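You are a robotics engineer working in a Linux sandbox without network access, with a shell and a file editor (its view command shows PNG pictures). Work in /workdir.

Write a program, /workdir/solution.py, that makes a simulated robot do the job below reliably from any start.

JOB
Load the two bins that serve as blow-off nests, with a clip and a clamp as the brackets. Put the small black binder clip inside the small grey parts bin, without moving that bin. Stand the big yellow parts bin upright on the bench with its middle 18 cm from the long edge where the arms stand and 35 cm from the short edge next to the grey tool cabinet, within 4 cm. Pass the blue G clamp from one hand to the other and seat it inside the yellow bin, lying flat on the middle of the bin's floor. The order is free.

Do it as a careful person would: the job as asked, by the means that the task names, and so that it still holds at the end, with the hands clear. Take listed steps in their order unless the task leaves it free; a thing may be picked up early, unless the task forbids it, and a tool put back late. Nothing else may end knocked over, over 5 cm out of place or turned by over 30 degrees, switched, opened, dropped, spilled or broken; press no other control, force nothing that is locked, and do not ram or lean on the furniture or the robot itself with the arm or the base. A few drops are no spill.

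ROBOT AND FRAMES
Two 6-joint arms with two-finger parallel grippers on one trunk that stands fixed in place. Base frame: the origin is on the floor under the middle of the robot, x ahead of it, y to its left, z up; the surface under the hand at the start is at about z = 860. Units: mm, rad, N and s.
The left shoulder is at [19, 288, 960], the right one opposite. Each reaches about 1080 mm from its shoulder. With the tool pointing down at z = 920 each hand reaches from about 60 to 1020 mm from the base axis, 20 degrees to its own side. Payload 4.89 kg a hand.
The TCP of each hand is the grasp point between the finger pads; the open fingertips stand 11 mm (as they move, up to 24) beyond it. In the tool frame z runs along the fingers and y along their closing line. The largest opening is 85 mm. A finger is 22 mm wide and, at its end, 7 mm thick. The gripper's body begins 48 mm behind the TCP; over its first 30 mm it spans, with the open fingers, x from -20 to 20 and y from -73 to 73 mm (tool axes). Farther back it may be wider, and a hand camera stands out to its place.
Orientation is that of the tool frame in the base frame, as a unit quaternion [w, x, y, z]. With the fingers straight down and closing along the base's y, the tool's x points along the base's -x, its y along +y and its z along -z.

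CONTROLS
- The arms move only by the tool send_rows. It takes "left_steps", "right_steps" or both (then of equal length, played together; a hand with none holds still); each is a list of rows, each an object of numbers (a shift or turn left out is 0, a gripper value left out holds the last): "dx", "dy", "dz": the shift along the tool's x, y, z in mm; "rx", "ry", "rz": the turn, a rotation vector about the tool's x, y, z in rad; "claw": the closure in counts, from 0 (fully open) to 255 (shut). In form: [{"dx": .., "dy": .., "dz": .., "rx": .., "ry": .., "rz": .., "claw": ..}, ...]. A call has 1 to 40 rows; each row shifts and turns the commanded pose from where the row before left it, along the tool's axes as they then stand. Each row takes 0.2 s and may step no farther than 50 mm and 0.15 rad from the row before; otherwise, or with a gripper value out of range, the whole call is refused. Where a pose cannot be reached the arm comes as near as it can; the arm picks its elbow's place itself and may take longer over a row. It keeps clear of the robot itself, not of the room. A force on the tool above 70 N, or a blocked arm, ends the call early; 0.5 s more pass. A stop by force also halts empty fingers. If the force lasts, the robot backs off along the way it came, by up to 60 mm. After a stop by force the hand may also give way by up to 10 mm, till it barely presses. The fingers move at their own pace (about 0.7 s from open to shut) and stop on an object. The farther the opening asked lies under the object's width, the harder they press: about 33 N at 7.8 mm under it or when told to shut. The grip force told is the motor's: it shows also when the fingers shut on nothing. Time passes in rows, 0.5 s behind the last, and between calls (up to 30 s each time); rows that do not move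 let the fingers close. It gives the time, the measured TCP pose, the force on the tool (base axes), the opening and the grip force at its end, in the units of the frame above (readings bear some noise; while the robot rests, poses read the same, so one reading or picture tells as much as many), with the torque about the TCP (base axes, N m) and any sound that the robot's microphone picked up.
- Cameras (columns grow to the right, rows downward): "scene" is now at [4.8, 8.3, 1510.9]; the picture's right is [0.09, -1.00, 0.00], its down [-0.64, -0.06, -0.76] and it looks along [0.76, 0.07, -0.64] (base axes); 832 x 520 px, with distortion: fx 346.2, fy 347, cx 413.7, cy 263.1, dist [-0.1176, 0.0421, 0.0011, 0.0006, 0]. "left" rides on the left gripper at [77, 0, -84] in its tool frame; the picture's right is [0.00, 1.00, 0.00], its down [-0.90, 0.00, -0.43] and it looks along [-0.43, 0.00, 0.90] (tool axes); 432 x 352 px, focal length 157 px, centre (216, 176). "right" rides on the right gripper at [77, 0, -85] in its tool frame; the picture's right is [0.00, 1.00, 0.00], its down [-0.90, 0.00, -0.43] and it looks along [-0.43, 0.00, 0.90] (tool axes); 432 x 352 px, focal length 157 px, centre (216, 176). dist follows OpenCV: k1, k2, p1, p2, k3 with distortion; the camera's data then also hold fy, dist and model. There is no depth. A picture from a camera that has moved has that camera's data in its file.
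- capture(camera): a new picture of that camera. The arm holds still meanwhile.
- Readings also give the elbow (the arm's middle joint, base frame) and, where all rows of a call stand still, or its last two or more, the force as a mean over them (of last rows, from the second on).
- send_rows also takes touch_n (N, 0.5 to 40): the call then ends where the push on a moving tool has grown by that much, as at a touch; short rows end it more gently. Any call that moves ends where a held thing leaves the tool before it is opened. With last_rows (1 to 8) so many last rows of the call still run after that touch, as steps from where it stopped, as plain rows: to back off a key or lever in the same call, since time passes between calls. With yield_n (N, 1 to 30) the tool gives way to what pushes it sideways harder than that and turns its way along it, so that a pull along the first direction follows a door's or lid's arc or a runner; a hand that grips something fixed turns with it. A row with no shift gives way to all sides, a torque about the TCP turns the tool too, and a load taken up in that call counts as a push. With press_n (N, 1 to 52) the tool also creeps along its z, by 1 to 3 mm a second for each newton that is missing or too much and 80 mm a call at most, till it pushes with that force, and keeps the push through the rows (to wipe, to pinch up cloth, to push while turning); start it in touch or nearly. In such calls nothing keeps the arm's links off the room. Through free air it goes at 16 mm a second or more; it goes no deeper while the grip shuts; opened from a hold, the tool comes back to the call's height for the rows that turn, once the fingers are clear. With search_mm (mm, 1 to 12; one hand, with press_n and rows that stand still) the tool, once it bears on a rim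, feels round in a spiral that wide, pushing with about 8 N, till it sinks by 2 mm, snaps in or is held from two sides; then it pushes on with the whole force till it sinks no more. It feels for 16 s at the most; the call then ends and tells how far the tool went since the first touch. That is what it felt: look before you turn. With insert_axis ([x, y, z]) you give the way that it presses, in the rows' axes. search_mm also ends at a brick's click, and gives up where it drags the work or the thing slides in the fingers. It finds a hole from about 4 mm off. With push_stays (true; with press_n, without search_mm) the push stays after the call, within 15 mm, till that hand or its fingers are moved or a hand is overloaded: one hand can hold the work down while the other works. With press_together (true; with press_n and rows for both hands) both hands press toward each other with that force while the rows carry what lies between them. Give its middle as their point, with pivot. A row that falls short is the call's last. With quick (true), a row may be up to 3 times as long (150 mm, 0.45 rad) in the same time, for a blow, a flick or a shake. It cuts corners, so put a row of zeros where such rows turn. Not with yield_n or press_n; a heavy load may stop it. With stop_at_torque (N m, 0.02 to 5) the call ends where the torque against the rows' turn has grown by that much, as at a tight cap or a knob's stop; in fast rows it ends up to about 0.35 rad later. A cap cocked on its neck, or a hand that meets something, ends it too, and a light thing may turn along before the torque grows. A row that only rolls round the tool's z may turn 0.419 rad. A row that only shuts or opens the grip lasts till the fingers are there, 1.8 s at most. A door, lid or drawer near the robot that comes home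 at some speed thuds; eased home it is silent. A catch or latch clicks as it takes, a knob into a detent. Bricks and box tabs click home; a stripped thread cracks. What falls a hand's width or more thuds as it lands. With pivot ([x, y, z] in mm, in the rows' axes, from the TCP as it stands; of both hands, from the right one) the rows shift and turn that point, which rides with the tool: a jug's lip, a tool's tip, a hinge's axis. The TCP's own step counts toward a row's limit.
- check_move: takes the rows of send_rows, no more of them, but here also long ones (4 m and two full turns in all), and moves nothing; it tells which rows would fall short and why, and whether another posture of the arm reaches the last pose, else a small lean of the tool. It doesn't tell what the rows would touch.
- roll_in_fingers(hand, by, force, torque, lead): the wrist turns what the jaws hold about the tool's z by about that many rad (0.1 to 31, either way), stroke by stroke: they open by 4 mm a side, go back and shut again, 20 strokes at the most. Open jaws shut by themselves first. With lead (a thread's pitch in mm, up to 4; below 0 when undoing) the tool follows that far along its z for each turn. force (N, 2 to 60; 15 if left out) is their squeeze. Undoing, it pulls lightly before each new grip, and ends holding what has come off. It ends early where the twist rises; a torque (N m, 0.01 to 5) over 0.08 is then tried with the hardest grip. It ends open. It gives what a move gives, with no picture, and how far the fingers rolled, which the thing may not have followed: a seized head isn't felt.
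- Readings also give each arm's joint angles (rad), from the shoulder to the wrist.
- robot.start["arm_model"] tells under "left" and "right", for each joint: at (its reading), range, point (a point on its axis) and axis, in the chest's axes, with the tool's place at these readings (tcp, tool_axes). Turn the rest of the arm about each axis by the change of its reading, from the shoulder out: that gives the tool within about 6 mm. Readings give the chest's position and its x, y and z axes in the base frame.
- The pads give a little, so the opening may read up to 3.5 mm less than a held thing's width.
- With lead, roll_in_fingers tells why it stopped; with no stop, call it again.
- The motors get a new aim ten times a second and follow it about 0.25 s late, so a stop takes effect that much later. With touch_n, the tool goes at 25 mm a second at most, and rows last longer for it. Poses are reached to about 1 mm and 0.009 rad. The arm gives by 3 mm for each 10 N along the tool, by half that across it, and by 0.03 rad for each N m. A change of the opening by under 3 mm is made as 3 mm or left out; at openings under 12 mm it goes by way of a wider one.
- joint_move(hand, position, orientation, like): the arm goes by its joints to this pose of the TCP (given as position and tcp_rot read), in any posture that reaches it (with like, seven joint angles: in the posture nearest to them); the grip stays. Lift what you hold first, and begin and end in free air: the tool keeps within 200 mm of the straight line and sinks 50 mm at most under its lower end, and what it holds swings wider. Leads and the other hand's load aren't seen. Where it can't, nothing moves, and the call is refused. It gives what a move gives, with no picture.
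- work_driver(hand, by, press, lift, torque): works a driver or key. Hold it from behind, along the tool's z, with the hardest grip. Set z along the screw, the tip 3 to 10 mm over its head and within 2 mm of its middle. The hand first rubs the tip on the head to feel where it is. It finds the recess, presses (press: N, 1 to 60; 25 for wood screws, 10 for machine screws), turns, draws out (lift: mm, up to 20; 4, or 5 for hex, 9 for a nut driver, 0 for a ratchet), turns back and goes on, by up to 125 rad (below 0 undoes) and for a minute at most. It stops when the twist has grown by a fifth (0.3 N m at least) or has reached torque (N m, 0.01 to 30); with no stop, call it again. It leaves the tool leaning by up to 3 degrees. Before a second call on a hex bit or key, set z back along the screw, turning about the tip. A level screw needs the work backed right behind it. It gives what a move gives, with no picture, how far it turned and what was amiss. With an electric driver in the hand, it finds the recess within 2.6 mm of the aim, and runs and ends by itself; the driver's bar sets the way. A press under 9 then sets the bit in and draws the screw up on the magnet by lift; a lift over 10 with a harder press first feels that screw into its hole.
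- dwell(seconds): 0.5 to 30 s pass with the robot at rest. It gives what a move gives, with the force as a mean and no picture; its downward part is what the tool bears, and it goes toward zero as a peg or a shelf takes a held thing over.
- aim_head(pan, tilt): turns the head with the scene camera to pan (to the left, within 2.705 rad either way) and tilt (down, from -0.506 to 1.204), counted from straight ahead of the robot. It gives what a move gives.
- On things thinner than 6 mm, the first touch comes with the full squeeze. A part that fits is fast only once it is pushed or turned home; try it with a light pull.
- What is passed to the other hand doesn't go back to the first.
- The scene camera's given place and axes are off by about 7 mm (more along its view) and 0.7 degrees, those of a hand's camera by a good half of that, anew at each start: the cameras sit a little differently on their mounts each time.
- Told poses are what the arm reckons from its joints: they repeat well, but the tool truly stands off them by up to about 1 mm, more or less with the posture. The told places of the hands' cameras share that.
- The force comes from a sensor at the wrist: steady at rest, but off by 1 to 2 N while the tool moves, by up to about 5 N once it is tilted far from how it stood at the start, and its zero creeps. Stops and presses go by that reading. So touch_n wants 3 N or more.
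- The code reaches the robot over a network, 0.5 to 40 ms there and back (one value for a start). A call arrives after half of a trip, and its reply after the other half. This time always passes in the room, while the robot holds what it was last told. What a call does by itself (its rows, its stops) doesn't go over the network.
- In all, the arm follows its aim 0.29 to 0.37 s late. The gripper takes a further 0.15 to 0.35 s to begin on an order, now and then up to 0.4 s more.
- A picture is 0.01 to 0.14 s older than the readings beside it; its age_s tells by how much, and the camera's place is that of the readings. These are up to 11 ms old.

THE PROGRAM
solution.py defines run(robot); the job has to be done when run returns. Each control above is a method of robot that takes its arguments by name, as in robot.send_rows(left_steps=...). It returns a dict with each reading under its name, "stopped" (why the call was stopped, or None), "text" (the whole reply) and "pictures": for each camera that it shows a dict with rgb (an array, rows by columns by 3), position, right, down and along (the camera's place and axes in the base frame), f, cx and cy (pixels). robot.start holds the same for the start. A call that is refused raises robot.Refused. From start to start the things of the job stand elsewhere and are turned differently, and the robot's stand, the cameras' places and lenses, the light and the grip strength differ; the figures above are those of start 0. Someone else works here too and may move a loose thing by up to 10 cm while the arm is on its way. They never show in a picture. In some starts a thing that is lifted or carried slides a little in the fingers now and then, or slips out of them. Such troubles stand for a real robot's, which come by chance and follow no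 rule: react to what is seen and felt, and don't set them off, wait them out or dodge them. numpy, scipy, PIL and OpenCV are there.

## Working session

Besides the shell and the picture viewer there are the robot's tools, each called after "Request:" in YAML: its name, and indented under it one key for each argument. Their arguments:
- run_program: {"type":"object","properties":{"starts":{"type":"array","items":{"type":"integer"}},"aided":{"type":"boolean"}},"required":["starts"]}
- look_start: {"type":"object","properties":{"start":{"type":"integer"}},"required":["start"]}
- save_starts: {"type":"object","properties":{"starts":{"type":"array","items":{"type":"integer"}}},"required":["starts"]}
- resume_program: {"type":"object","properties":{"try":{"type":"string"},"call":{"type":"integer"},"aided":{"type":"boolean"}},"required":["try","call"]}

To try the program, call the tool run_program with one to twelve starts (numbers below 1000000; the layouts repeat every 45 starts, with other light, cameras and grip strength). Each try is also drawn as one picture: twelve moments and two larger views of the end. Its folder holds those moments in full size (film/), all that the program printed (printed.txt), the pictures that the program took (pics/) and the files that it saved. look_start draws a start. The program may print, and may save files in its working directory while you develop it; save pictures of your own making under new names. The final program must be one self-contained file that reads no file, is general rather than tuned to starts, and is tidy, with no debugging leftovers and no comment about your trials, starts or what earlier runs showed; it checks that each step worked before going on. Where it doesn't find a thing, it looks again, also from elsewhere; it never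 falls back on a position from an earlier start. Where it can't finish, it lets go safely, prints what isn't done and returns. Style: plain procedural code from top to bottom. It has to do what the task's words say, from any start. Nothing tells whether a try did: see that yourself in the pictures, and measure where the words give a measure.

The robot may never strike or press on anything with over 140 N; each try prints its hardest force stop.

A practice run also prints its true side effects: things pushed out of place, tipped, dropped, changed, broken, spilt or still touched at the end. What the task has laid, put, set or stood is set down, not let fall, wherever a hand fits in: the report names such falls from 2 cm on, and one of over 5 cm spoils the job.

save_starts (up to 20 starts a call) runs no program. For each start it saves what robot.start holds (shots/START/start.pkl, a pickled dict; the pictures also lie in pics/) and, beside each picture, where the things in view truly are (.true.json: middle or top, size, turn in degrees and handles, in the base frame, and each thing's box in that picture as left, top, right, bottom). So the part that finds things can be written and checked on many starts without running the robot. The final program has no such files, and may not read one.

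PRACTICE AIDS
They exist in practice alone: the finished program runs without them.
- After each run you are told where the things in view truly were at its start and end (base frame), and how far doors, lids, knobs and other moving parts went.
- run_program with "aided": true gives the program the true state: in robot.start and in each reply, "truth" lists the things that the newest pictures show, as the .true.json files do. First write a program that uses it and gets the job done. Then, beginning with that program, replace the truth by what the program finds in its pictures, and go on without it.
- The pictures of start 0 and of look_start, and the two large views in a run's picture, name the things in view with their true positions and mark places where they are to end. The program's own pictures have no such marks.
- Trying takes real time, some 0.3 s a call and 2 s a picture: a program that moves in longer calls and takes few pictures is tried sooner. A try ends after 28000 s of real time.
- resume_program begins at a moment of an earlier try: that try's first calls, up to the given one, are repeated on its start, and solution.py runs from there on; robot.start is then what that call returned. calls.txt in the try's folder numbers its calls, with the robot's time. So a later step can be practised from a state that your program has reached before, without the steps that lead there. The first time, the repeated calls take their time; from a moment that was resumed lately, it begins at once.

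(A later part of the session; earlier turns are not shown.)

Request:
run_program:
  starts: [0,1,2,3,5,6,7,8,13,15,18,26]
  aided: true

```text
start 0: the program ran to its end; ended at 13 s after 13 calls; force stops 0; side effects: none; picture: runs/004_start0/film.png
truly, at the start (base frame, mm): binder clip middle [398.0, 11.0, 868.0], turned -105.0 degrees; parts bin middle [825.0, -263.0, 897.0], turned 0.0 degrees; parts bin middle [466.0, -171.0, 922.0], turned -169.0 degrees; workbench front strip top [460.0, 500.0, 860.0], turned -90.0 degrees; g clamp middle [476.0, 394.0, 873.0], turned -35.0 degrees; small hex key middle [642.0, 119.0, 861.0], turned -75.0 degrees; blue disc right wing middle [645.0, 148.0, 861.0], turned to -0.0 degrees (shut 0.0, open 50.0); blue scoring disc middle [651.0, 181.0, 861.0], turned -50.0 degrees; blue disc right tip middle [669.0, 140.0, 861.0], turned to -0.0 degrees (shut 0.0, open 50.0); blue disc left wing middle [685.0, 181.0, 861.0], turned to -0.0 degrees (shut 0.0, open 50.0); blue disc left tip middle [689.0, 156.0, 861.0], turned to -0.0 degrees (shut 0.0, open 50.0)
truly, at the end (base frame, mm): binder clip middle [398.0, 11.0, 868.0], turned -105.0 degrees; parts bin middle [825.0, -263.0, 897.0], turned 0.0 degrees; parts bin middle [466.0, -171.0, 922.0], turned -169.0 degrees; workbench front strip top [460.0, 500.0, 860.0], turned -90.0 degrees; g clamp middle [476.0, 394.0, 873.0], turned -35.0 degrees; blue scoring disc middle [651.0, 181.0, 861.0], turned -50.0 degrees; blue disc left wing middle [685.0, 181.0, 861.0], turned to -0.0 degrees (shut 0.0, open 50.0); blue disc right wing middle [645.0, 148.0, 861.0], turned to -0.0 degrees (shut 0.0, open 50.0); right anvil wheel middle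 [800.0, 360.0, 912.0], turned to -0.0 degrees (shut 0.0, open 360.0); blue disc left tip middle [689.0, 156.0, 861.0], turned to -0.0 degrees (shut 0.0, open 50.0); blue disc right tip middle [669.0, 140.0, 861.0], turned to -0.0 degrees (shut 0.0, open 50.0); yellow scoring disc middle [657.0, -120.0, 861.0], turned 110.0 degrees; small hex key middle [642.0, 119.0, 861.0], turned -75.0 degrees; yellow disc right wing middle [674.0, -91.0, 861.0], turned to -0.0 degrees (shut 0.0, open 50.0); yellow disc left wing middle [626.0, -109.0, 861.0], turned to -0.0 degrees (shut 0.0, open 50.0); yellow disc right tip middle [655.0, -75.0, 861.0], turned to -0.0 degrees (shut 0.0, open 50.0)
truly, parts that move: blue disc right wing turns from 0 (shut) to 50 (open) degrees: -0 at the start, -0 to -0 on the way, -0 at the end; blue disc right tip turns from 0 (shut) to 50 (open) degrees: -0 at the start, -0 to -0 on the way, -0 at the end; blue disc left wing turns from 0 (shut) to 50 (open) degrees: -0 at the start, -0 to -0 on the way, -0 at the end; blue disc left tip turns from 0 (shut) to 50 (open) degrees: -0 at the start, -0 to -0 on the way, -0 at the end; yellow disc left wing turns from 0 (shut) to 50 (open) degrees: -0 at the start, -0 to -0 on the way, -0 at the end; yellow disc left tip turns from 0 (shut) to 50 (open) degrees: -0 at the start, -0 to -0 on the way, -0 at the end; yellow disc right tip turns from 0 (shut) to 50 (open) degrees: -0 at the start, -0 to -0 on the way, -0 at the end; yellow disc right wing turns from 0 (shut) to 50 (open) degrees: -0 at the start, -0 to -0 on the way, -0 at the end
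move left [ 450.  300. 1200.] err [-0.4  0.2 -0.5] 0.004 None [-0.2, 0.5, 0.1] []
move right [ 450. -200. 1200.] err [ 0.1 -0.5  0.3] 0.0028 None [-1.0, 0.0, 0.5] []
move left [ 560.  330. 1130.] err [0.  0.  0.7] 0.0028 None [-0.9, 0.5, 0.8] []
move right [ 560. -150. 1130.] err [ 0.   0.9 -0.1] 0.0035 None [-0.3, -0.5, 1.4] []
move left [ 540.  330. 1090.] err [ 0.5  0.6 -0.7] 0.0041 None [0.2, 0.4, 0.1] []
move right [ 560. -130. 1090.] err [-0.5 -0.1 -0.4] 0.009 None [-0.8, -0.8, 0.4] []
move left [ 540.  380. 1110.] err [0.  0.2 0.6] 0.006 None [-0.3, 0.0, 0.8] []
move right [ 560. -100. 1110.] err [0.2 0.3 0.7] 0.003 None [0.0, -0.3, 0.1] []
move left [ 560.  330. 1040.] err [-0.6 -0.2 -0.6] 0.0108 None [-0.8, -0.2, 0.5] []
move right [ 720. -200. 1130.] err [-0.7 -0.2  0.8] 0.0028 None [-0.2, -0.2, 0.4] []

start 1: the program ran to its end; ended at 13 s after 13 calls; force stops 0; side effects: none; picture: runs/004_start1/film.png
truly, at the start (base frame, mm): binder clip middle [500.0, 60.0, 868.0], turned -128.0 degrees; parts bin middle [750.0, -291.0, 897.0], turned 31.0 degrees; parts bin middle [543.0, -190.0, 922.0], turned -2.0 degrees; workbench front strip top [460.0, 450.0, 860.0], turned -90.0 degrees; g clamp middle [474.0, 374.0, 873.0], turned 166.0 degrees; blue disc right wing middle [645.0, 98.0, 861.0], turned to -0.0 degrees (shut 0.0, open 50.0); small hex key middle [642.0, 69.0, 861.0], turned -75.0 degrees; blue scoring disc middle [651.0, 131.0, 861.0], turned -50.0 degrees; blue disc right tip middle [669.0, 90.0, 861.0], turned to -0.0 degrees (shut 0.0, open 50.0); blue disc left wing middle [685.0, 131.0, 861.0], turned to -0.0 degrees (shut 0.0, open 50.0); blue disc left tip middle [689.0, 106.0, 861.0], turned to -0.0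 degrees (shut 0.0, open 50.0)
truly, at the end (base frame, mm): binder clip middle [500.0, 60.0, 868.0], turned -128.0 degrees; parts bin middle [750.0, -291.0, 897.0], turned 31.0 degrees; parts bin middle [543.0, -190.0, 922.0], turned -2.0 degrees; workbench front strip top [460.0, 450.0, 860.0], turned -90.0 degrees; g clamp middle [474.0, 374.0, 873.0], turned 166.0 degrees; right anvil wheel middle [800.0, 310.0, 912.0], turned to -0.0 degrees (shut 0.0, open 360.0); yellow scoring disc middle [660.0, -171.0, 861.0], turned 110.0 degrees; yellow disc right wing middle [677.0, -142.0, 861.0], turned to -0.0 degrees (shut 0.0, open 50.0); blue scoring disc middle [651.0, 131.0, 861.0], turned -50.0 degrees; yellow disc right tip middle [658.0, -125.0, 861.0], turned to -0.0 degrees (shut 0.0, open 50.0); yellow disc left wing middle [629.0, -159.0, 861.0], turned to -0.0 degrees (shut 0.0, open 50.0); yellow disc left tip middle [634.0, -134.0, 861.0], turned to -0.0 degrees (shut 0.0, open 50.0); roller sleeve middle [800.0, 441.0, 912.0], slid to 0.0 (shut 0.0, open 55.0); grooved roller middle [800.0, 441.0, 912.0], turned to -0.0 degrees (shut 0.0, open 360.0); blue disc left wing middle [685.0, 131.0, 861.0], turned to -0.0 degrees (shut 0.0, open 50.0); plain shaft middle [800.0, 450.0, 912.0], turned to -0.0 degrees (shut 0.0, open 360.0)
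truly, parts that move: blue disc right wing turns from 0 (shut) to 50 (open) degrees: -0 at the start, -0 to -0 on the way, -0 at the end; blue disc right tip turns from 0 (shut) to 50 (open) degrees: -0 at the start, -0 to -0 on the way, -0 at the end; blue disc left wing turns from 0 (shut) to 50 (open) degrees: -0 at the start, -0 to -0 on the way, -0 at the end; blue disc left tip turns from 0 (shut) to 50 (open) degrees: -0 at the start, -0 to -0 on the way, -0 at the end; right anvil wheel turns from 0 (shut) to 360 (open) degrees: -0 at the start, -0 to -0 on the way, -0 at the end; roller sleeve slides from 0 (shut) to 55 (open) mm: 0 at the start, 0 to 0 on the way, 0 at the end; grooved roller turns from 0 (shut) to 360 (open) degrees: -0 at the start, -0 to -0 on the way, -0 at the end; plain shaft turns from 0 (shut) to 360 (open) degrees: -0 at the start, -0 to -0 on the way, -0 at the end
move left [ 450.  300. 1200.] err [-0.2  0.   0.1] 0.0045 None [-0.5, -0.5, 0.5] []
move right [ 450. -200. 1200.] err [ 0.3  0.  -0.6] 0.002 None [-0.2, -0.1, 0.9] []
move left [ 560.  330. 1130.] err [ 0.4  0.6 -0.1] 0.002 None [-0.4, 0.3, 0.0] []
move right [ 560. -150. 1130.] err [-0.5 -0.1  0.4] 0.002 None [-1.0, -0.3, 0.5] []
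move left [ 540.  330. 1090.] err [0.  0.2 0.2] 0.0061 None [0.0, -0.2, 0.4] []
move right [ 560. -130. 1090.] err [ 0.3 -0.1 -0.1] 0.0041 None [-0.5, -0.5, 0.9] []
move left [ 540.  380. 1110.] err [-0.1 -0.1 -0.6] 0.0021 None [-0.1, -0.5, 0.7] []
move right [ 560. -100. 1110.] err [0.4 0.  1.1] 0.0041 None [-0.5, -0.3, 0.3] []
move left [ 560.  330. 1040.] err [ 0.1 -0.4  0.6] 0.0049 None [-0.5, 0.3, 0.5] []
move right [ 720. -200. 1130.] err [-0.3  0.  -0.1] 0.0089 None [-0.8, 0.4, 1.0] []

start 2: the program ran to its end; ended at 13 s after 13 calls; force stops 0; side effects: none; picture: runs/004_start2/film.png
truly, at the start (base frame, mm): binder clip middle [455.0, 168.0, 868.0], turned -66.0 degrees; parts bin middle [730.0, -202.0, 897.0], turned -31.0 degrees; parts bin middle [474.0, -38.0, 922.0], turned 5.0 degrees; workbench front strip top [510.0, 550.0, 860.0], turned -90.0 degrees; g clamp middle [483.0, 424.0, 873.0], turned 133.0 degrees
truly, at the end (base frame, mm): binder clip middle [455.0, 168.0, 868.0], turned -66.0 degrees; parts bin middle [730.0, -202.0, 897.0], turned -31.0 degrees; parts bin middle [474.0, -38.0, 922.0], turned 5.0 degrees; workbench front strip top [510.0, 550.0, 860.0], turned -90.0 degrees; g clamp middle [483.0, 424.0, 873.0], turned 133.0 degrees; blue scoring disc middle [701.0, 231.0, 861.0], turned -50.0 degrees; blue disc right wing middle [696.0, 198.0, 861.0], turned to -0.0 degrees (shut 0.0, open 50.0); blue disc left wing middle [735.0, 231.0, 861.0], turned to -0.0 degrees (shut 0.0, open 50.0); small hex key middle [692.0, 169.0, 861.0], turned -75.0 degrees; blue disc right tip middle [719.0, 190.0, 861.0], turned to -0.0 degrees (shut 0.0, open 50.0); blue disc left tip middle [739.0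, 206.0, 861.0], turned to -0.0 degrees (shut 0.0, open 50.0); yellow scoring disc middle [707.0, -70.0, 861.0], turned 110.0 degrees; yellow disc left wing middle [676.0, -59.0, 861.0], turned to -0.0 degrees (shut 0.0, open 50.0); yellow disc right wing middle [724.0, -41.0, 861.0], turned to -0.0 degrees (shut 0.0, open 50.0); yellow disc left tip middle [680.0, -34.0, 861.0], turned to -0.0 degrees (shut 0.0, open 50.0); yellow disc right tip middle [705.0, -25.0, 861.0], turned to -0.0 degrees (shut 0.0, open 50.0)
truly, parts that move: yellow disc left wing turns from 0 (shut) to 50 (open) degrees: -0 at the start, -0 to -0 on the way, -0 at the end; blue disc right wing turns from 0 (shut) to 50 (open) degrees: -0 at the start, -0 to -0 on the way, -0 at the end; yellow disc left tip turns from 0 (shut) to 50 (open) degrees: -0 at the start, -0 to -0 on the way, -0 at the end; blue disc right tip turns from 0 (shut) to 50 (open) degrees: -0 at the start, -0 to -0 on the way, -0 at the end; blue disc left wing turns from 0 (shut) to 50 (open) degrees: -0 at the start, -0 to -0 on the way, -0 at the end; yellow disc right tip turns from 0 (shut) to 50 (open) degrees: -0 at the start, -0 to -0 on the way, -0 at the end; yellow disc right wing turns from 0 (shut) to 50 (open) degrees: -0 at the start, -0 to -0 on the way, -0 at the end; blue disc left tip turns from 0 (shut) to 50 (open) degrees: -0 at the start, -0 to -0 on the way, -0 at the end
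move left [ 450.  300. 1200.] err [0.1 0.4 0.2] 0.0049 None [0.3, -0.1, 0.1] []
move right [ 450. -200. 1200.] err [-0.2  0.2  0.1] 0.0 None [-0.2, 0.0, 0.3] []
move left [ 560.  330. 1130.] err [ 0.7 -0.3  0.7] 0.002 None [0.5, -0.1, -0.2] []
move right [ 560. -150. 1130.] err [0.  0.5 0.2] 0.0028 None [-0.1, -0.2, 0.1] []
move left [ 540.  330. 1090.] err [ 0.3  0.  -0.3] 0.0022 None [0.1, -0.1, 0.8] []
move right [ 560. -130. 1090.] err [-0.4 -0.1 -0.2] 0.0028 None [-0.1, 0.0, 0.4] []
move left [ 540.  380. 1110.] err [-0.2  0.1  0.5] 0.0085 None [0.4, -0.4, -0.4] []
move right [ 560. -100. 1110.] err [ 0.2 -0.3  1. ] 0.0044 None [0.1, -0.3, 0.1] []
move left [ 560.  330. 1040.] err [-0.4 -0.4  0.4] 0.0035 None [-0.1, 0.9, 0.9] []
move right [ 720. -200. 1130.] err [-0.1 -0.3 -0.3] 0.0075 None [-0.1, -0.2, 0.0] []

start 3: the program ran to its end; ended at 13 s after 13 calls; force stops 0; side effects: none; picture: runs/004_start3/film.png
truly, at the start (base frame, mm): binder clip middle [341.0, 134.0, 868.0], turned -66.0 degrees; parts bin middle [735.0, -233.0, 897.0], turned 161.0 degrees; parts bin middle [370.0, -211.0, 922.0], turned -12.0 degrees; workbench front strip top [410.0, 500.0, 860.0], turned -90.0 degrees; g clamp middle [382.0, 425.0, 873.0], turned 96.0 degrees; yellow disc left wing middle [576.0, -109.0, 861.0], turned to -0.0 degrees (shut 0.0, open 50.0); yellow disc left tip middle [580.0, -84.0, 861.0], turned to -0.0 degrees (shut 0.0, open 50.0); yellow scoring disc middle [607.0, -120.0, 861.0], turned 110.0 degrees; yellow disc right tip middle [605.0, -75.0, 861.0], turned to -0.0 degrees (shut 0.0, open 50.0); yellow disc right wing middle [624.0, -91.0, 861.0], turned to -0.0 degrees (shut 0.0, open 50.0)
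truly, at the end (base frame, mm): binder clip middle [341.0, 134.0, 868.0], turned -66.0 degrees; parts bin middle [735.0, -233.0, 897.0], turned 161.0 degrees; parts bin middle [370.0, -211.0, 922.0], turned -12.0 degrees; workbench front strip top [410.0, 500.0, 860.0], turned -90.0 degrees; g clamp middle [382.0, 425.0, 873.0], turned 96.0 degrees; right anvil wheel middle [750.0, 360.0, 912.0], turned to -0.0 degrees (shut 0.0, open 360.0); blue scoring disc middle [601.0, 181.0, 861.0], turned -50.0 degrees; blue disc left wing middle [635.0, 181.0, 861.0], turned to -0.0 degrees (shut 0.0, open 50.0); blue disc right wing middle [595.0, 148.0, 861.0], turned to -0.0 degrees (shut 0.0, open 50.0); blue disc left tip middle [639.0, 156.0, 861.0], turned to -0.0 degrees (shut 0.0, open 50.0); blue disc right tip middle [619.0, 140.0, 861.0], turned to -0.0 degrees (shut 0.0, open 50.0); roller sleeve middle [750.0, 491.0, 912.0], slid to 0.0 (shut 0.0, open 55.0); grooved roller middle [750.0, 491.0, 912.0], turned to -0.0 degrees (shut 0.0, open 360.0); small hex key middle [592.0, 119.0, 861.0], turned -75.0 degrees; hand wheel middle [818.0, 225.0, 982.0], turned to -0.0 degrees (shut 0.0, open 360.0); plain shaft middle [750.0, 500.0, 912.0], turned to -0.0 degrees (shut 0.0, open 360.0)
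truly, parts that move: yellow disc left wing turns from 0 (shut) to 50 (open) degrees: -0 at the start, -0 to -0 on the way, -0 at the end; yellow disc left tip turns from 0 (shut) to 50 (open) degrees: -0 at the start, -0 to -0 on the way, -0 at the end; yellow disc right tip turns from 0 (shut) to 50 (open) degrees: -0 at the start, -0 to -0 on the way, -0 at the end; yellow disc right wing turns from 0 (shut) to 50 (open) degrees: -0 at the start, -0 to -0 on the way, -0 at the end; blue disc right wing turns from 0 (shut) to 50 (open) degrees: -0 at the start, -0 to -0 on the way, -0 at the end; blue disc left wing turns from 0 (shut) to 50 (open) degrees: -0 at the start, -0 to -0 on the way, -0 at the end; blue disc right tip turns from 0 (shut) to 50 (open) degrees: -0 at the start, -0 to -0 on the way, -0 at the end; blue disc left tip turns from 0 (shut) to 50 (open) degrees: -0 at the start, -0 to -0 on the way, -0 at the end
move left [ 450.  300. 1200.] err [ 0.2  0.2 -0.3] 0.0049 None [-0.5, -0.3, -0.1] []
move right [ 450. -200. 1200.] err [-0.1 -0.4 -0.3] 0.0 None [-0.2, -0.6, 0.7] []
move left [ 560.  330. 1130.] err [ 0.2 -0.4  0.4] 0.002 None [-0.5, 0.1, -0.2] []
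move right [ 560. -150. 1130.] err [ 0.4  0.9 -0.1] 0.0028 None [0.2, -0.8, 0.7] []
move left [ 540.  330. 1090.] err [0.2 0.1 0.6] 0.003 None [-0.1, -0.1, 0.5] []
move right [ 560. -130. 1090.] err [-0.2 -0.5  1.1] 0.003 None [0.3, -0.3, 0.8] []
move left [ 540.  380. 1110.] err [ 0.   0.8 -1. ] 0.0009 None [-0.3, -0.4, 0.1] []
move right [ 560. -100. 1110.] err [ 0.5  0.  -0.2] 0.006 None [0.6, -0.8, 0.2] []
move left [ 560.  330. 1040.] err [-0.3 -0.8  0.3] 0.0035 None [-0.3, 0.0, 0.6] []
move right [ 720. -200. 1130.] err [ 0.2  0.2 -0.6] 0.0075 None [0.1, -0.8, 0.6] []

start 5: the program ran to its end; ended at 13 s after 13 calls; force stops 0; side effects: none; picture: runs/004_start5/film.png
truly, at the start (base frame, mm): binder clip middle [559.0, 0.0, 868.0], turned 44.0 degrees; parts bin middle [672.0, -255.0, 897.0], turned 161.0 degrees; parts bin middle [468.0, -234.0, 922.0], turned 159.0 degrees; workbench front strip top [510.0, 500.0, 860.0], turned -90.0 degrees; g clamp middle [517.0, 273.0, 873.0], turned -20.0 degrees
truly, at the end (base frame, mm): binder clip middle [559.0, 0.0, 868.0], turned 44.0 degrees; parts bin middle [672.0, -255.0, 897.0], turned 161.0 degrees; parts bin middle [468.0, -234.0, 922.0], turned 159.0 degrees; workbench front strip top [510.0, 500.0, 860.0], turned -90.0 degrees; g clamp middle [517.0, 273.0, 873.0], turned -20.0 degrees; blue scoring disc middle [701.0, 182.0, 861.0], turned -50.0 degrees; yellow scoring disc middle [707.0, -120.0, 861.0], turned 110.0 degrees; yellow disc left wing middle [676.0, -109.0, 861.0], turned to -0.0 degrees (shut 0.0, open 50.0); blue disc right wing middle [695.0, 149.0, 861.0], turned to -0.0 degrees (shut 0.0, open 50.0); yellow disc right wing middle [724.0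, -91.0, 861.0], turned to -0.0 degrees (shut 0.0, open 50.0); blue disc left wing middle [735.0, 181.0, 861.0], turned to -0.0 degrees (shut 0.0, open 50.0); yellow disc left tip middle [680.0, -84.0, 861.0], turned to -0.0 degrees (shut 0.0, open 50.0); yellow disc right tip middle [705.0, -75.0, 861.0], turned to -0.0 degrees (shut 0.0, open 50.0); blue disc right tip middle [719.0, 140.0, 861.0], turned to -0.0 degrees (shut 0.0, open 50.0); blue disc left tip middle [739.0, 156.0, 861.0], turned to -0.0 degrees (shut 0.0, open 50.0); small hex key middle [691.0, 119.0, 861.0], turned -75.0 degrees
truly, parts that move: yellow disc left wing turns from 0 (shut) to 50 (open) degrees: -0 at the start, -0 to -0 on the way, -0 at the end; yellow disc left tip turns from 0 (shut) to 50 (open) degrees: -0 at the start, -0 to -0 on the way, -0 at the end; yellow disc right tip turns from 0 (shut) to 50 (open) degrees: -0 at the start, -0 to -0 on the way, -0 at the end; blue disc right wing turns from 0 (shut) to 50 (open) degrees: -0 at the start, -0 to -0 on the way, -0 at the end; yellow disc right wing turns from 0 (shut) to 50 (open) degrees: -0 at the start, -0 to -0 on the way, -0 at the end; blue disc left wing turns from 0 (shut) to 50 (open) degrees: -0 at the start, -0 to -0 on the way, -0 at the end; right anvil wheel turns from 0 (shut) to 360 (open) degrees: -0 at the start, -0 to -0 on the way, -0 at the end; blue disc right tip turns from 0 (shut) to 50 (open) degrees: -0 at the start, -0 to -0 on the way, -0 at the end
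move left [ 450.  300. 1200.] err [-0.4  0.1  0. ] 0.0045 None [-0.2, 0.1, -0.1] []
move right [ 450. -200. 1200.] err [-0.7  0.5 -0.1] 0.002 None [-0.3, -0.3, -0.1] []
move left [ 560.  330. 1130.] err [0.6 0.4 0.4] 0.0045 None [-0.3, -0.5, 0.1] []
move right [ 560. -150. 1130.] err [0.4 0.5 0.1] 0.002 None [-0.2, 0.0, 0.6] []
move left [ 540.  330. 1090.] err [-0.2  0.2  0.1] 0.0034 None [0.2, 0.2, -0.3] []
move right [ 560. -130. 1090.] err [ 0.5 -1.3 -0.2] 0.0022 None [0.3, 0.2, 0.4] []
move left [ 540.  380. 1110.] err [ 0.7  0.1 -1.3] 0.0054 None [0.0, -0.1, -0.2] []
move right [ 560. -100. 1110.] err [0.3 0.3 0.3] 0.0083 None [0.4, -0.3, -0.4] []
move left [ 560.  330. 1040.] err [-0.1 -0.4  0.4] 0.0028 None [-0.4, 0.1, -0.2] []
move right [ 720. -200. 1130.] err [-0.1 -0.3  0.9] 0.0045 None [-0.1, -0.5, 0.3] []

start 6: the program ran to its end; ended at 13 s after 13 calls; force stops 0; side effects: none; picture: runs/004_start6/film.png
truly, at the start (base frame, mm): binder clip middle [574.0, 169.0, 868.0], turned -4.0 degrees; parts bin middle [698.0, -258.0, 897.0], turned -87.0 degrees; parts bin middle [516.0, -221.0, 922.0], turned 178.0 degrees; workbench front strip top [460.0, 500.0, 860.0], turned -90.0 degrees; g clamp middle [517.0, 488.0, 873.0], turned -72.0 degrees
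truly, at the end (base frame, mm): binder clip middle [574.0, 169.0, 868.0], turned -4.0 degrees; parts bin middle [698.0, -258.0, 897.0], turned -87.0 degrees; parts bin middle [516.0, -221.0, 922.0], turned 178.0 degrees; workbench front strip top [460.0, 500.0, 860.0], turned -90.0 degrees; g clamp middle [517.0, 488.0, 873.0], turned -72.0 degrees; blue scoring disc middle [651.0, 181.0, 861.0], turned -50.0 degrees; blue disc left wing middle [685.0, 181.0, 861.0], turned to -0.0 degrees (shut 0.0, open 50.0); blue disc right wing middle [645.0, 148.0, 861.0], turned to -0.0 degrees (shut 0.0, open 50.0); right anvil wheel middle [800.0, 360.0, 912.0], turned to -0.0 degrees (shut 0.0, open 360.0); blue disc left tip middle [689.0, 156.0, 861.0], turned to -0.0 degrees (shut 0.0, open 50.0); blue disc right tip middle [669.0, 140.0, 861.0], turned to -0.0 degrees (shut 0.0, open 50.0); yellow scoring disc middle [657.0, -120.0, 861.0], turned 110.0 degrees; small hex key middle [642.0, 119.0, 861.0], turned -75.0 degrees; yellow disc right wing middle [674.0, -91.0, 861.0], turned to -0.0 degrees (shut 0.0, open 50.0); yellow disc left wing middle [626.0, -109.0, 861.0], turned to -0.0 degrees (shut 0.0, open 50.0); yellow disc right tip middle [655.0, -75.0, 861.0], turned to -0.0 degrees (shut 0.0, open 50.0)
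truly, parts that move: yellow disc left wing turns from 0 (shut) to 50 (open) degrees: -0 at the start, -0 to -0 on the way, -0 at the end; yellow disc left tip turns from 0 (shut) to 50 (open) degrees: -0 at the start, -0 to -0 on the way, -0 at the end; yellow disc right tip turns from 0 (shut) to 50 (open) degrees: -0 at the start, -0 to -0 on the way, -0 at the end; blue disc right wing turns from 0 (shut) to 50 (open) degrees: -0 at the start, -0 to -0 on the way, -0 at the end; yellow disc right wing turns from 0 (shut) to 50 (open) degrees: -0 at the start, -0 to -0 on the way, -0 at the end; blue disc left wing turns from 0 (shut) to 50 (open) degrees: -0 at the start, -0 to -0 on the way, -0 at the end; blue disc right tip turns from 0 (shut) to 50 (open) degrees: -0 at the start, -0 to -0 on the way, -0 at the end; blue disc left tip turns from 0 (shut) to 50 (open) degrees: -0 at the start, -0 to -0 on the way, -0 at the end
move left [ 450.  300. 1200.] err [ 0.   0.8 -0.1] 0.002 None [0.4, -0.3, 0.0] []
move right [ 450. -200. 1200.] err [ 0.5  0.7 -0.1] 0.0028 None [0.2, 0.0, 0.2] []
move left [ 560.  330. 1130.] err [-0.3  0.  -0.7] 0.0035 None [0.1, -0.3, -0.3] []
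move right [ 560. -150. 1130.] err [0.3 0.3 0.9] 0.0028 None [-0.3, 0.2, 0.6] []
move left [ 540.  330. 1090.] err [ 0.2 -0.1  0.9] 0.0073 None [0.4, 0.0, 0.6] []
move right [ 560. -130. 1090.] err [-0.3  0.2 -0.3] 0.0042 None [0.3, -0.2, 0.3] []
move left [ 540.  380. 1110.] err [-0.1 -0.6 -0.4] 0.003 None [0.1, -0.1, 0.3] []
move right [ 560. -100. 1110.] err [ 0.1 -0.5  0.3] 0.0022 None [0.2, -0.2, -0.2] []
move left [ 560.  330. 1040.] err [ 0.2 -0.5 -0.1] 0.0057 None [0.0, 0.3, 0.7] []
move right [ 720. -200. 1130.] err [-0.4 -0.2  0.1] 0.0075 None [-0.2, 0.4, -0.3] []

start 7: the program ran to its end; ended at 13 s after 13 calls; force stops 0; side effects: none; picture: runs/004_start7/film.png
truly, at the start (base frame, mm): binder clip middle [478.0, 162.0, 868.0], turned -151.0 degrees; parts bin middle [875.0, -213.0, 897.0], turned 0.0 degrees; parts bin middle [535.0, -126.0, 922.0], turned 36.0 degrees; workbench front strip top [510.0, 550.0, 860.0], turned -90.0 degrees; g clamp middle [500.0, 463.0, 873.0], turned 43.0 degrees
truly, at the end (base frame, mm): binder clip middle [478.0, 162.0, 868.0], turned -151.0 degrees; parts bin middle [875.0, -213.0, 897.0], turned 0.0 degrees; parts bin middle [535.0, -126.0, 922.0], turned 36.0 degrees; workbench front strip top [510.0, 550.0, 860.0], turned -90.0 degrees; g clamp middle [500.0, 463.0, 873.0], turned 43.0 degrees; blue scoring disc middle [701.0, 231.0, 861.0], turned -50.0 degrees; blue disc right wing middle [696.0, 198.0, 861.0], turned to -0.0 degrees (shut 0.0, open 50.0); blue disc left wing middle [735.0, 231.0, 861.0], turned to -0.0 degrees (shut 0.0, open 50.0); small hex key middle [692.0, 169.0, 861.0], turned -75.0 degrees; blue disc right tip middle [719.0, 190.0, 861.0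], turned to -0.0 degrees (shut 0.0, open 50.0); blue disc left tip middle [739.0, 206.0, 861.0], turned to -0.0 degrees (shut 0.0, open 50.0); yellow scoring disc middle [707.0, -70.0, 861.0], turned 110.0 degrees; yellow disc left wing middle [676.0, -59.0, 861.0], turned to -0.0 degrees (shut 0.0, open 50.0); yellow disc right wing middle [724.0, -41.0, 861.0], turned to -0.0 degrees (shut 0.0, open 50.0); yellow disc left tip middle [680.0, -34.0, 861.0], turned to -0.0 degrees (shut 0.0, open 50.0); yellow disc right tip middle [705.0, -25.0, 861.0], turned to -0.0 degrees (shut 0.0, open 50.0)
truly, parts that move: blue disc right wing turns from 0 (shut) to 50 (open) degrees: -0 at the start, -0 to -0 on the way, -0 at the end; blue disc right tip turns from 0 (shut) to 50 (open) degrees: -0 at the start, -0 to -0 on the way, -0 at the end; blue disc left wing turns from 0 (shut) to 50 (open) degrees: -0 at the start, -0 to -0 on the way, -0 at the end; yellow disc right tip turns from 0 (shut) to 50 (open) degrees: -0 at the start, -0 to -0 on the way, -0 at the end; yellow disc right wing turns from 0 (shut) to 50 (open) degrees: -0 at the start, -0 to -0 on the way, -0 at the end; blue disc left tip turns from 0 (shut) to 50 (open) degrees: -0 at the start, -0 to -0 on the way, -0 at the end; right anvil wheel turns from 0 (shut) to 360 (open) degrees: -0 at the start, -0 to -0 on the way, -0 at the end; hand wheel turns from 0 (shut) to 360 (open) degrees: -0 at the start, -0 to -0 on the way, -0 at the end
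move left [ 450.  300. 1200.] err [-0.2  0.2 -0.3] 0.0045 None [-0.5, -0.1, 0.6] []
move right [ 450. -200. 1200.] err [ 0.4 -0.1  0.2] 0.0 None [0.2, -0.2, 0.5] []
move left [ 560.  330. 1130.] err [-0.9  0.5  0.8] 0.002 None [-1.4, -0.4, 0.3] []
move right [ 560. -150. 1130.] err [-0.7  0.2 -0.4] 0.0028 None [-0.6, 0.2, 0.2] []
move left [ 540.  330. 1090.] err [ 0.5 -0.6 -1. ] 0.0041 None [0.2, 0.6, 0.6] []
move right [ 560. -130. 1090.] err [0.8 0.2 0. ] 0.0046 None [-0.1, -0.2, 0.3] []
move left [ 540.  380. 1110.] err [-0.7  0.5  0.8] 0.0046 None [-0.8, 0.1, 0.7] []
move right [ 560. -100. 1110.] err [ 0.1 -0.2  0.7] 0.0057 None [-0.7, -0.1, -0.3] []
move left [ 560.  330. 1040.] err [ 0.3 -0.2 -0.7] 0.0063 None [-0.7, 1.0, 0.6] []
move right [ 720. -200. 1130.] err [ 0.8 -0.1 -0.4] 0.002 None [-0.4, 0.2, -0.5] []

start 8: the program ran to its end; ended at 13 s after 13 calls; force stops 0; side effects: none; picture: runs/004_start8/film.png
truly, at the start (base frame, mm): binder clip middle [509.0, 76.0, 868.0], turned 5.0 degrees; parts bin middle [903.0, -229.0, 897.0], turned 91.0 degrees; parts bin middle [474.0, -177.0, 922.0], turned 135.0 degrees; workbench front strip top [460.0, 450.0, 860.0], turned -90.0 degrees; g clamp middle [494.0, 379.0, 873.0], turned 28.0 degrees; yellow disc left wing middle [626.0, -159.0, 861.0], turned to -0.0 degrees (shut 0.0, open 50.0); yellow disc left tip middle [630.0, -134.0, 861.0], turned to -0.0 degrees (shut 0.0, open 50.0); yellow scoring disc middle [657.0, -170.0, 861.0], turned 110.0 degrees; yellow disc right tip middle [655.0, -125.0, 861.0], turned to -0.0 degrees (shut 0.0, open 50.0); yellow disc right wing middle [674.0, -141.0, 861.0], turned to -0.0 degrees (shut 0.0, open 50.0); small hex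 key middle [642.0, 69.0, 861.0], turned -75.0 degrees; blue disc right wing middle [645.0, 98.0, 861.0], turned to -0.0 degrees (shut 0.0, open 50.0); blue scoring disc middle [651.0, 131.0, 861.0], turned -50.0 degrees; blue disc right tip middle [669.0, 90.0, 861.0], turned to -0.0 degrees (shut 0.0, open 50.0); blue disc left wing middle [685.0, 131.0, 861.0], turned to -0.0 degrees (shut 0.0, open 50.0); blue disc left tip middle [689.0, 106.0, 861.0], turned to -0.0 degrees (shut 0.0, open 50.0)
truly, at the end (base frame, mm): binder clip middle [509.0, 76.0, 868.0], turned 5.0 degrees; parts bin middle [903.0, -229.0, 897.0], turned 91.0 degrees; parts bin middle [474.0, -177.0, 922.0], turned 135.0 degrees; workbench front strip top [460.0, 450.0, 860.0], turned -90.0 degrees; g clamp middle [494.0, 379.0, 873.0], turned 28.0 degrees; right anvil wheel middle [800.0, 310.0, 912.0], turned to -0.0 degrees (shut 0.0, open 360.0); yellow scoring disc middle [657.0, -170.0, 861.0], turned 110.0 degrees; yellow disc right wing middle [674.0, -141.0, 861.0], turned to -0.0 degrees (shut 0.0, open 50.0); blue scoring disc middle [651.0, 131.0, 861.0], turned -50.0 degrees; yellow disc right tip middle [655.0, -125.0, 861.0], turned to -0.0 degrees (shut 0.0, open 50.0); yellow disc left wing middle [626.0, -159.0, 861.0], turned to -0.0 degrees (shut 0.0, open 50.0); yellow disc left tip middle [630.0, -134.0, 861.0], turned to -0.0 degrees (shut 0.0, open 50.0); blue disc left wing middle [685.0, 131.0, 861.0], turned to -0.0 degrees (shut 0.0, open 50.0); roller sleeve middle [800.0, 441.0, 912.0], slid to 0.0 (shut 0.0, open 55.0); grooved roller middle [800.0, 441.0, 912.0], turned to -0.0 degrees (shut 0.0, open 360.0); plain shaft middle [800.0, 450.0, 912.0],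 turned to -0.0 degrees (shut 0.0, open 360.0)
truly, parts that move: yellow disc left wing turns from 0 (shut) to 50 (open) degrees: -0 at the start, -0 to -0 on the way, -0 at the end; yellow disc left tip turns from 0 (shut) to 50 (open) degrees: -0 at the start, -0 to -0 on the way, -0 at the end; yellow disc right tip turns from 0 (shut) to 50 (open) degrees: -0 at the start, -0 to -0 on the way, -0 at the end; yellow disc right wing turns from 0 (shut) to 50 (open) degrees: -0 at the start, -0 to -0 on the way, -0 at the end; blue disc right wing turns from 0 (shut) to 50 (open) degrees: -0 at the start, -0 to -0 on the way, -0 at the end; blue disc right tip turns from 0 (shut) to 50 (open) degrees: -0 at the start, -0 to -0 on the way, -0 at the end; blue disc left wing turns from 0 (shut) to 50 (open) degrees: -0 at the start, -0 to -0 on the way, -0 at the end; blue disc left tip turns from 0 (shut) to 50 (open) degrees: -0 at the start, -0 to -0 on the way, -0 at the end
move left [ 450.  300. 1200.] err [-0.1  0.2 -0.5] 0.004 None [1.7, -0.4, 0.0] []
move right [ 450. -200. 1200.] err [ 0.4 -0.2  0. ] 0.002 None [0.5, 0.1, 0.5] []
move left [ 560.  330. 1130.] err [-0.4  0.1  0.7] 0.002 None [1.7, -0.4, 0.3] []
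move right [ 560. -150. 1130.] err [-1.1  0.5  0.4] 0.0 None [-0.4, 0.2, 0.3] []
move left [ 540.  330. 1090.] err [ 0.4  0.8 -0.3] 0.0058 None [1.7, 0.1, -0.1] []
move right [ 560. -130. 1090.] err [ 0.4 -0.3  0.1] 0.0067 None [0.4, 0.2, 0.1] []
move left [ 540.  380. 1110.] err [0.4 0.  0.8] 0.0054 None [1.7, -0.3, -0.5] []
move right [ 560. -100. 1110.] err [ 0.3 -0.1  0.2] 0.003 None [0.6, 0.0, -0.4] []
move left [ 560.  330. 1040.] err [-0.9 -0.7 -0.7] 0.0045 None [1.6, 0.9, 0.1] []
move right [ 720. -200. 1130.] err [-0.7 -0.3 -0.9] 0.0045 None [0.0, 0.2, -0.1] []

start 13: the program ran to its end; ended at 13 s after 13 calls; force stops 0; side effects: none; picture: runs/004_start13/film.png
truly, at the start (base frame, mm): binder clip middle [401.0, -65.0, 868.0], turned -45.0 degrees; parts bin middle [746.0, -254.0, 897.0], turned -139.0 degrees; parts bin middle [490.0, -220.0, 922.0], turned -90.0 degrees; workbench front strip top [460.0, 500.0, 860.0], turned -90.0 degrees; g clamp middle [548.0, 358.0, 873.0], turned 165.0 degrees; small hex key middle [642.0, 119.0, 861.0], turned -75.0 degrees; blue disc right wing middle [645.0, 148.0, 861.0], turned to -0.0 degrees (shut 0.0, open 50.0); blue scoring disc middle [651.0, 181.0, 861.0], turned -50.0 degrees; blue disc right tip middle [669.0, 140.0, 861.0], turned to -0.0 degrees (shut 0.0, open 50.0); blue disc left tip middle [689.0, 156.0, 861.0], turned to -0.0 degrees (shut 0.0, open 50.0); blue disc left wing middle [685.0, 181.0, 861.0], turned to -0.0 degrees (shut 0.0, open 50.0); tommy bar middle [695.0, 30.0, 863.0], turned 8.0 degrees; yellow disc left tip middle [630.0, -84.0, 861.0], turned to -0.0 degrees (shut 0.0, open 50.0); yellow disc right tip middle [655.0, -75.0, 861.0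], turned to -0.0 degrees (shut 0.0, open 50.0); yellow disc left wing middle [626.0, -109.0, 861.0], turned to -0.0 degrees (shut 0.0, open 50.0); yellow disc right wing middle [674.0, -91.0, 861.0], turned to -0.0 degrees (shut 0.0, open 50.0)
truly, at the end (base frame, mm): binder clip middle [401.0, -65.0, 868.0], turned -45.0 degrees; parts bin middle [746.0, -254.0, 897.0], turned -139.0 degrees; parts bin middle [490.0, -220.0, 922.0], turned -90.0 degrees; workbench front strip top [460.0, 500.0, 860.0], turned -90.0 degrees; g clamp middle [548.0, 358.0, 873.0], turned 165.0 degrees; blue scoring disc middle [651.0, 181.0, 861.0], turned -50.0 degrees; blue disc left wing middle [685.0, 181.0, 861.0], turned to -0.0 degrees (shut 0.0, open 50.0); blue disc right wing middle [645.0, 148.0, 861.0], turned to -0.0 degrees (shut 0.0, open 50.0); right anvil wheel middle [800.0, 360.0, 912.0], turned to -0.0 degrees (shut 0.0, open 360.0); blue disc left tip middle [689.0, 156.0, 861.0], turned to -0.0 degrees (shut 0.0, open 50.0); blue disc right tip middle [669.0, 140.0, 861.0], turned to -0.0 degrees (shut 0.0, open 50.0); yellow scoring disc middle [657.0, -120.0, 861.0], turned 110.0 degrees; yellow disc right wing middle [674.0, -91.0, 861.0], turned to -0.0 degrees (shut 0.0, open 50.0); small hex key middle [642.0, 119.0, 861.0], turned -75.0 degrees; yellow disc left wing middle [626.0, -109.0, 861.0], turned to -0.0 degrees (shut 0.0, open 50.0); yellow disc right tip middle [655.0, -75.0, 861.0], turned to -0.0 degrees (shut 0.0, open 50.0)
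truly, parts that move: blue disc right wing turns from 0 (shut) to 50 (open) degrees: -0 at the start, -0 to -0 on the way, -0 at the end; blue disc right tip turns from 0 (shut) to 50 (open) degrees: -0 at the start, -0 to -0 on the way, -0 at the end; blue disc left tip turns from 0 (shut) to 50 (open) degrees: -0 at the start, -0 to -0 on the way, -0 at the end; blue disc left wing turns from 0 (shut) to 50 (open) degrees: -0 at the start, -0 to -0 on the way, -0 at the end; yellow disc left tip turns from 0 (shut) to 50 (open) degrees: -0 at the start, -0 to -0 on the way, -0 at the end; yellow disc right tip turns from 0 (shut) to 50 (open) degrees: -0 at the start, -0 to -0 on the way, -0 at the end; yellow disc left wing turns from 0 (shut) to 50 (open) degrees: -0 at the start, -0 to -0 on the way, -0 at the end; yellow disc right wing turns from 0 (shut) to 50 (open) degrees: -0 at the start, -0 to -0 on the way, -0 at the end
move left [ 450.  300. 1200.] err [0.3 0.  0. ] 0.004 None [0.3, 0.0, -0.3] []
move right [ 450. -200. 1200.] err [ 0.1 -0.2  0.1] 0.002 None [-0.5, -0.6, 0.1] []
move left [ 560.  330. 1130.] err [-0.5  0.8  0.6] 0.002 None [0.6, 0.1, 0.3] []
move right [ 560. -150. 1130.] err [0.2 1.1 0.2] 0.0028 None [-0.5, -0.3, 0.4] []
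move left [ 540.  330. 1090.] err [ 0.2 -0.4 -1.1] 0.0041 None [0.6, 0.4, 0.6] []
move right [ 560. -130. 1090.] err [-0.1 -0.5 -0.3] 0.003 None [-0.3, -1.4, 0.6] []
move left [ 540.  380. 1110.] err [-0.1  0.4  0.3] 0.0009 None [0.4, -0.1, -0.2] []
move right [ 560. -100. 1110.] err [0.  0.2 1.6] 0.0041 None [-0.1, -1.4, 0.1] []
move left [ 560.  330. 1040.] err [ 0.4 -0.9  0. ] 0.0075 None [0.3, 0.9, -0.1] []
move right [ 720. -200. 1130.] err [ 0.2  0.2 -1.7] 0.0075 None [-1.2, 0.0, 0.0] []

start 15: the program ran to its end; ended at 13 s after 13 calls; force stops 0; side effects: none; picture: runs/004_start15/film.png
truly, at the start (base frame, mm): binder clip middle [360.0, 118.0, 868.0], turned 172.0 degrees; parts bin middle [680.0, -274.0, 897.0], turned -109.0 degrees; parts bin middle [447.0, -99.0, 922.0], turned -96.0 degrees; workbench front strip top [410.0, 500.0, 860.0], turned -90.0 degrees; g clamp middle [460.0, 461.0, 873.0], turned 23.0 degrees; blue scoring disc middle [601.0, 181.0, 861.0], turned -50.0 degrees; blue disc right wing middle [595.0, 148.0, 861.0], turned to -0.0 degrees (shut 0.0, open 50.0); small hex key middle [592.0, 119.0, 861.0], turned -75.0 degrees; blue disc left wing middle [635.0, 181.0, 861.0], turned to -0.0 degrees (shut 0.0, open 50.0); blue disc right tip middle [619.0, 140.0, 861.0], turned to -0.0 degrees (shut 0.0, open 50.0); blue disc left tip middle [639.0, 156.0, 861.0], turned to -0.0 degrees (shut 0.0, open 50.0); hand wheel middle [818.0, 225.0, 982.0], turned to -0.0 degrees (shut 0.0, open 360.0); right anvil wheel middle [750.0, 360.0, 912.0], turned to -0.0 degrees (shut 0.0, open 360.0); tommy bar middle [645.0, 30.0, 863.0], turned 8.0 degrees; width knob middle [876.0, 300.0, 973.0], turned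 to 0.0 degrees (shut -191.0, open 140.0); yellow scoring disc middle [607.0, -120.0, 861.0], turned 110.0 degrees
truly, at the end (base frame, mm): binder clip middle [360.0, 118.0, 868.0], turned 172.0 degrees; parts bin middle [680.0, -274.0, 897.0], turned -109.0 degrees; parts bin middle [447.0, -99.0, 922.0], turned -96.0 degrees; workbench front strip top [410.0, 500.0, 860.0], turned -90.0 degrees; g clamp middle [460.0, 461.0, 873.0], turned 23.0 degrees; right anvil wheel middle [750.0, 360.0, 912.0], turned to -0.0 degrees (shut 0.0, open 360.0); blue scoring disc middle [601.0, 181.0, 861.0], turned -50.0 degrees; blue disc left wing middle [635.0, 181.0, 861.0], turned to -0.0 degrees (shut 0.0, open 50.0); blue disc right wing middle [595.0, 148.0, 861.0], turned to -0.0 degrees (shut 0.0, open 50.0); blue disc left tip middle [639.0, 156.0, 861.0], turned to -0.0 degrees (shut 0.0, open 50.0); blue disc right tip middle [619.0, 140.0, 861.0], turned to -0.0 degrees (shut 0.0, open 50.0); roller sleeve middle [750.0, 491.0, 912.0], slid to 0.0 (shut 0.0, open 55.0); grooved roller middle [750.0, 491.0, 912.0], turned to -0.0 degrees (shut 0.0, open 360.0); small hex key middle [592.0, 119.0, 861.0], turned -75.0 degrees; hand wheel middle [818.0, 225.0, 982.0], turned to -0.0 degrees (shut 0.0, open 360.0); plain shaft middle [750.0, 500.0, 912.0], turned to -0.0 degrees (shut 0.0, open 360.0)
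truly, parts that move: blue disc right wing turns from 0 (shut) to 50 (open) degrees: -0 at the start, -0 to -0 on the way, -0 at the end; blue disc left wing turns from 0 (shut) to 50 (open) degrees: -0 at the start, -0 to -0 on the way, -0 at the end; blue disc right tip turns from 0 (shut) to 50 (open) degrees: -0 at the start, -0 to -0 on the way, -0 at the end; blue disc left tip turns from 0 (shut) to 50 (open) degrees: -0 at the start, -0 to -0 on the way, -0 at the end; hand wheel turns from 0 (shut) to 360 (open) degrees: -0 at the start, -0 to -0 on the way, -0 at the end; right anvil wheel turns from 0 (shut) to 360 (open) degrees: -0 at the start, -0 to -0 on the way, -0 at the end; width knob turns from -191 (shut) to 140 (open) degrees: 0 at the start, 0 to 0 on the way, 0 at the end; yellow disc right tip turns from 0 (shut) to 50 (open) degrees: -0 at the start, -0 to -0 on the way, -0 at the end
move left [ 450.  300. 1200.] err [ 0.4  0.3 -0.1] 0.0045 None [0.0, 0.0, -0.1] []
move right [ 450. -200. 1200.] err [-0.4  0.2  0. ] 0.002 None [-0.2, 0.4, 0.4] []
move left [ 560.  330. 1130.] err [-0.3  0.5 -0.6] 0.002 None [-0.2, 0.1, 0.1] []
move right [ 560. -150. 1130.] err [0.3 0.7 0. ] 0.002 None [0.7, -0.1, -0.1] []
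move left [ 540.  330. 1090.] err [ 0.4 -0.2  1. ] 0.0044 None [0.2, 0.1, 0.3] []
move right [ 560. -130. 1090.] err [ 0.  -0.1  0.2] 0.0085 None [0.6, 0.0, 0.2] []
move left [ 540.  380. 1110.] err [-0.3 -0.1 -0.1] 0.0019 None [-0.4, -0.1, -0.1] []
move right [ 560. -100. 1110.] err [-0.3  0.3 -0.9] 0.0066 None [0.1, -0.9, -0.1] []
move left [ 560.  330. 1040.] err [-0.4 -0.3 -0.2] 0.006 None [0.4, 0.1, 0.2] []
move right [ 720. -200. 1130.] err [ 0.6 -0.3 -0.3] 0.0098 None [0.4, 0.8, -0.3] []

start 18: the program ran to its end; ended at 13 s after 13 calls; force stops 0; side effects: none; picture: runs/004_start18/film.png
truly, at the start (base frame, mm): binder clip middle [497.0, -66.0, 868.0], turned 160.0 degrees; parts bin middle [690.0, -287.0, 897.0], turned 130.0 degrees; parts bin middle [413.0, -227.0, 922.0], turned 88.0 degrees; workbench front strip top [410.0, 500.0, 860.0], turned -90.0 degrees; g clamp middle [438.0, 488.0, 873.0], turned -104.0 degrees; small hex key middle [592.0, 119.0, 861.0], turned -75.0 degrees; blue disc right wing middle [595.0, 148.0, 861.0], turned to -0.0 degrees (shut 0.0, open 50.0); blue scoring disc middle [601.0, 181.0, 861.0], turned -50.0 degrees
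truly, at the end (base frame, mm): binder clip middle [497.0, -66.0, 868.0], turned 160.0 degrees; parts bin middle [690.0, -287.0, 897.0], turned 130.0 degrees; parts bin middle [413.0, -227.0, 922.0], turned 88.0 degrees; workbench front strip top [410.0, 500.0, 860.0], turned -90.0 degrees; g clamp middle [438.0, 488.0, 873.0], turned -104.0 degrees; right anvil wheel middle [750.0, 360.0, 912.0], turned to -0.0 degrees (shut 0.0, open 360.0); blue scoring disc middle [601.0, 181.0, 861.0], turned -50.0 degrees; blue disc left wing middle [635.0, 181.0, 861.0], turned to -0.0 degrees (shut 0.0, open 50.0); blue disc right wing middle [595.0, 148.0, 861.0], turned to -0.0 degrees (shut 0.0, open 50.0); blue disc left tip middle [639.0, 156.0, 861.0], turned to -0.0 degrees (shut 0.0, open 50.0); blue disc right tip middle [619.0, 140.0, 861.0], turned to -0.0 degrees (shut 0.0, open 50.0); roller sleeve middle [750.0, 491.0, 912.0], slid to 0.0 (shut 0.0, open 55.0); grooved roller middle [750.0, 491.0, 912.0], turned to -0.0 degrees (shut 0.0, open 360.0); small hex key middle [592.0, 119.0, 861.0], turned -75.0 degrees; hand wheel middle [818.0, 225.0, 982.0], turned to -0.0 degrees (shut 0.0, open 360.0); plain shaft middle [750.0, 500.0, 912.0], turned to -0.0 degrees (shut 0.0, open 360.0)
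truly, parts that move: blue disc right wing turns from 0 (shut) to 50 (open) degrees: -0 at the start, -0 to -0 on the way, -0 at the end; yellow disc left wing turns from 0 (shut) to 50 (open) degrees: -0 at the start, -0 to -0 on the way, -0 at the end; yellow disc left tip turns from 0 (shut) to 50 (open) degrees: -0 at the start, -0 to -0 on the way, -0 at the end; yellow disc right tip turns from 0 (shut) to 50 (open) degrees: -0 at the start, -0 to -0 on the way, -0 at the end; yellow disc right wing turns from 0 (shut) to 50 (open) degrees: -0 at the start, -0 to -0 on the way, -0 at the end; blue disc left wing turns from 0 (shut) to 50 (open) degrees: -0 at the start, -0 to -0 on the way, -0 at the end; blue disc right tip turns from 0 (shut) to 50 (open) degrees: -0 at the start, -0 to -0 on the way, -0 at the end; blue disc left tip turns from 0 (shut) to 50 (open) degrees: -0 at the start, -0 to -0 on the way, -0 at the end
move left [ 450.  300. 1200.] err [-0.4  0.4  0. ] 0.004 None [-0.2, -0.5, -0.1] []
move right [ 450. -200. 1200.] err [-0.5  0.2  0.1] 0.002 None [-0.6, 0.3, 0.7] []
move left [ 560.  330. 1130.] err [0.3 0.5 0. ] 0.002 None [-0.3, 0.0, 0.5] []
move right [ 560. -150. 1130.] err [0.  0.2 0.1] 0.0028 None [0.1, -0.3, 0.7] []
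move left [ 540.  330. 1090.] err [-0.6 -0.2  0.1] 0.0073 None [-0.2, -0.2, 0.2] []
move right [ 560. -130. 1090.] err [0.1 0.5 0.1] 0.006 None [-0.1, -0.5, 0.9] []
move left [ 540.  380. 1110.] err [ 0.9 -0.2 -0.5] 0.0029 None [-0.3, -0.6, -0.2] []
move right [ 560. -100. 1110.] err [-0.5 -0.3 -0.5] 0.003 None [0.1, -0.7, -0.5] []
move left [ 560.  330. 1040.] err [ 0.4  0.4 -1.4] 0.0063 None [-0.4, 0.3, 0.0] []
move right [ 720. -200. 1130.] err [ 0.6  0.2 -1.6] 0.0066 None [0.0, 0.1, 0.0] []

start 26: the program ran to its end; ended at 14 s after 13 calls; force stops 0; side effects: none; picture: runs/004_start26/film.png
truly, at the start (base frame, mm): binder clip middle [315.0, 259.0, 868.0], turned -36.0 degrees; parts bin middle [662.0, -256.0, 897.0], turned 140.0 degrees; parts bin middle [431.0, -147.0, 922.0], turned -18.0 degrees; workbench front strip top [410.0, 500.0, 860.0], turned -90.0 degrees; g clamp middle [374.0, 451.0, 873.0], turned 140.0 degrees; blue scoring disc middle [601.0, 181.0, 861.0], turned -50.0 degrees; yellow disc left wing middle [576.0, -109.0, 861.0], turned to -0.0 degrees (shut 0.0, open 50.0); yellow scoring disc middle [607.0, -120.0, 861.0], turned 110.0 degrees; blue disc right wing middle [595.0, 148.0, 861.0], turned to -0.0 degrees (shut 0.0, open 50.0); blue disc left wing middle [635.0, 181.0, 861.0], turned to -0.0 degrees (shut 0.0, open 50.0); yellow disc left tip middle [580.0, -84.0, 861.0], turned to -0.0 degrees (shut 0.0, open 50.0); hand wheel middle [818.0, 225.0, 982.0], turned to -0.0 degrees (shut 0.0, open 360.0); blue disc right tip middle [619.0, 140.0, 861.0], turned to -0.0 degrees (shut 0.0, open 50.0); yellow disc right wing middle [624.0, -91.0, 861.0], turned to -0.0 degrees (shut 0.0,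 open 50.0); small hex key middle [592.0, 119.0, 861.0], turned -75.0 degrees; blue disc left tip middle [639.0, 156.0, 861.0], turned to -0.0 degrees (shut 0.0, open 50.0)
truly, at the end (base frame, mm): binder clip middle [315.0, 259.0, 868.0], turned -36.0 degrees; parts bin middle [662.0, -256.0, 897.0], turned 140.0 degrees; parts bin middle [431.0, -147.0, 922.0], turned -18.0 degrees; workbench front strip top [410.0, 500.0, 860.0], turned -90.0 degrees; g clamp middle [374.0, 451.0, 873.0], turned 140.0 degrees; right anvil wheel middle [750.0, 360.0, 912.0], turned to -0.0 degrees (shut 0.0, open 360.0); blue scoring disc middle [601.0, 181.0, 861.0], turned -50.0 degrees; blue disc left wing middle [635.0, 181.0, 861.0], turned to -0.0 degrees (shut 0.0, open 50.0); blue disc right wing middle [595.0, 148.0, 861.0], turned to -0.0 degrees (shut 0.0, open 50.0); blue disc left tip middle [639.0, 156.0, 861.0], turned to -0.0 degrees (shut 0.0, open 50.0); blue disc right tip middle [619.0, 140.0, 861.0], turned to -0.0 degrees (shut 0.0, open 50.0); roller sleeve middle [750.0, 491.0, 912.0], slid to 0.0 (shut 0.0, open 55.0); grooved roller middle [750.0, 491.0, 912.0], turned to -0.0 degrees (shut 0.0, open 360.0); small hex key middle [592.0, 119.0, 861.0], turned -75.0 degrees; hand wheel middle [818.0, 225.0, 982.0], turned to -0.0 degrees (shut 0.0, open 360.0); plain shaft middle [750.0, 500.0, 912.0], turned to -0.0 degrees (shut 0.0, open 360.0)
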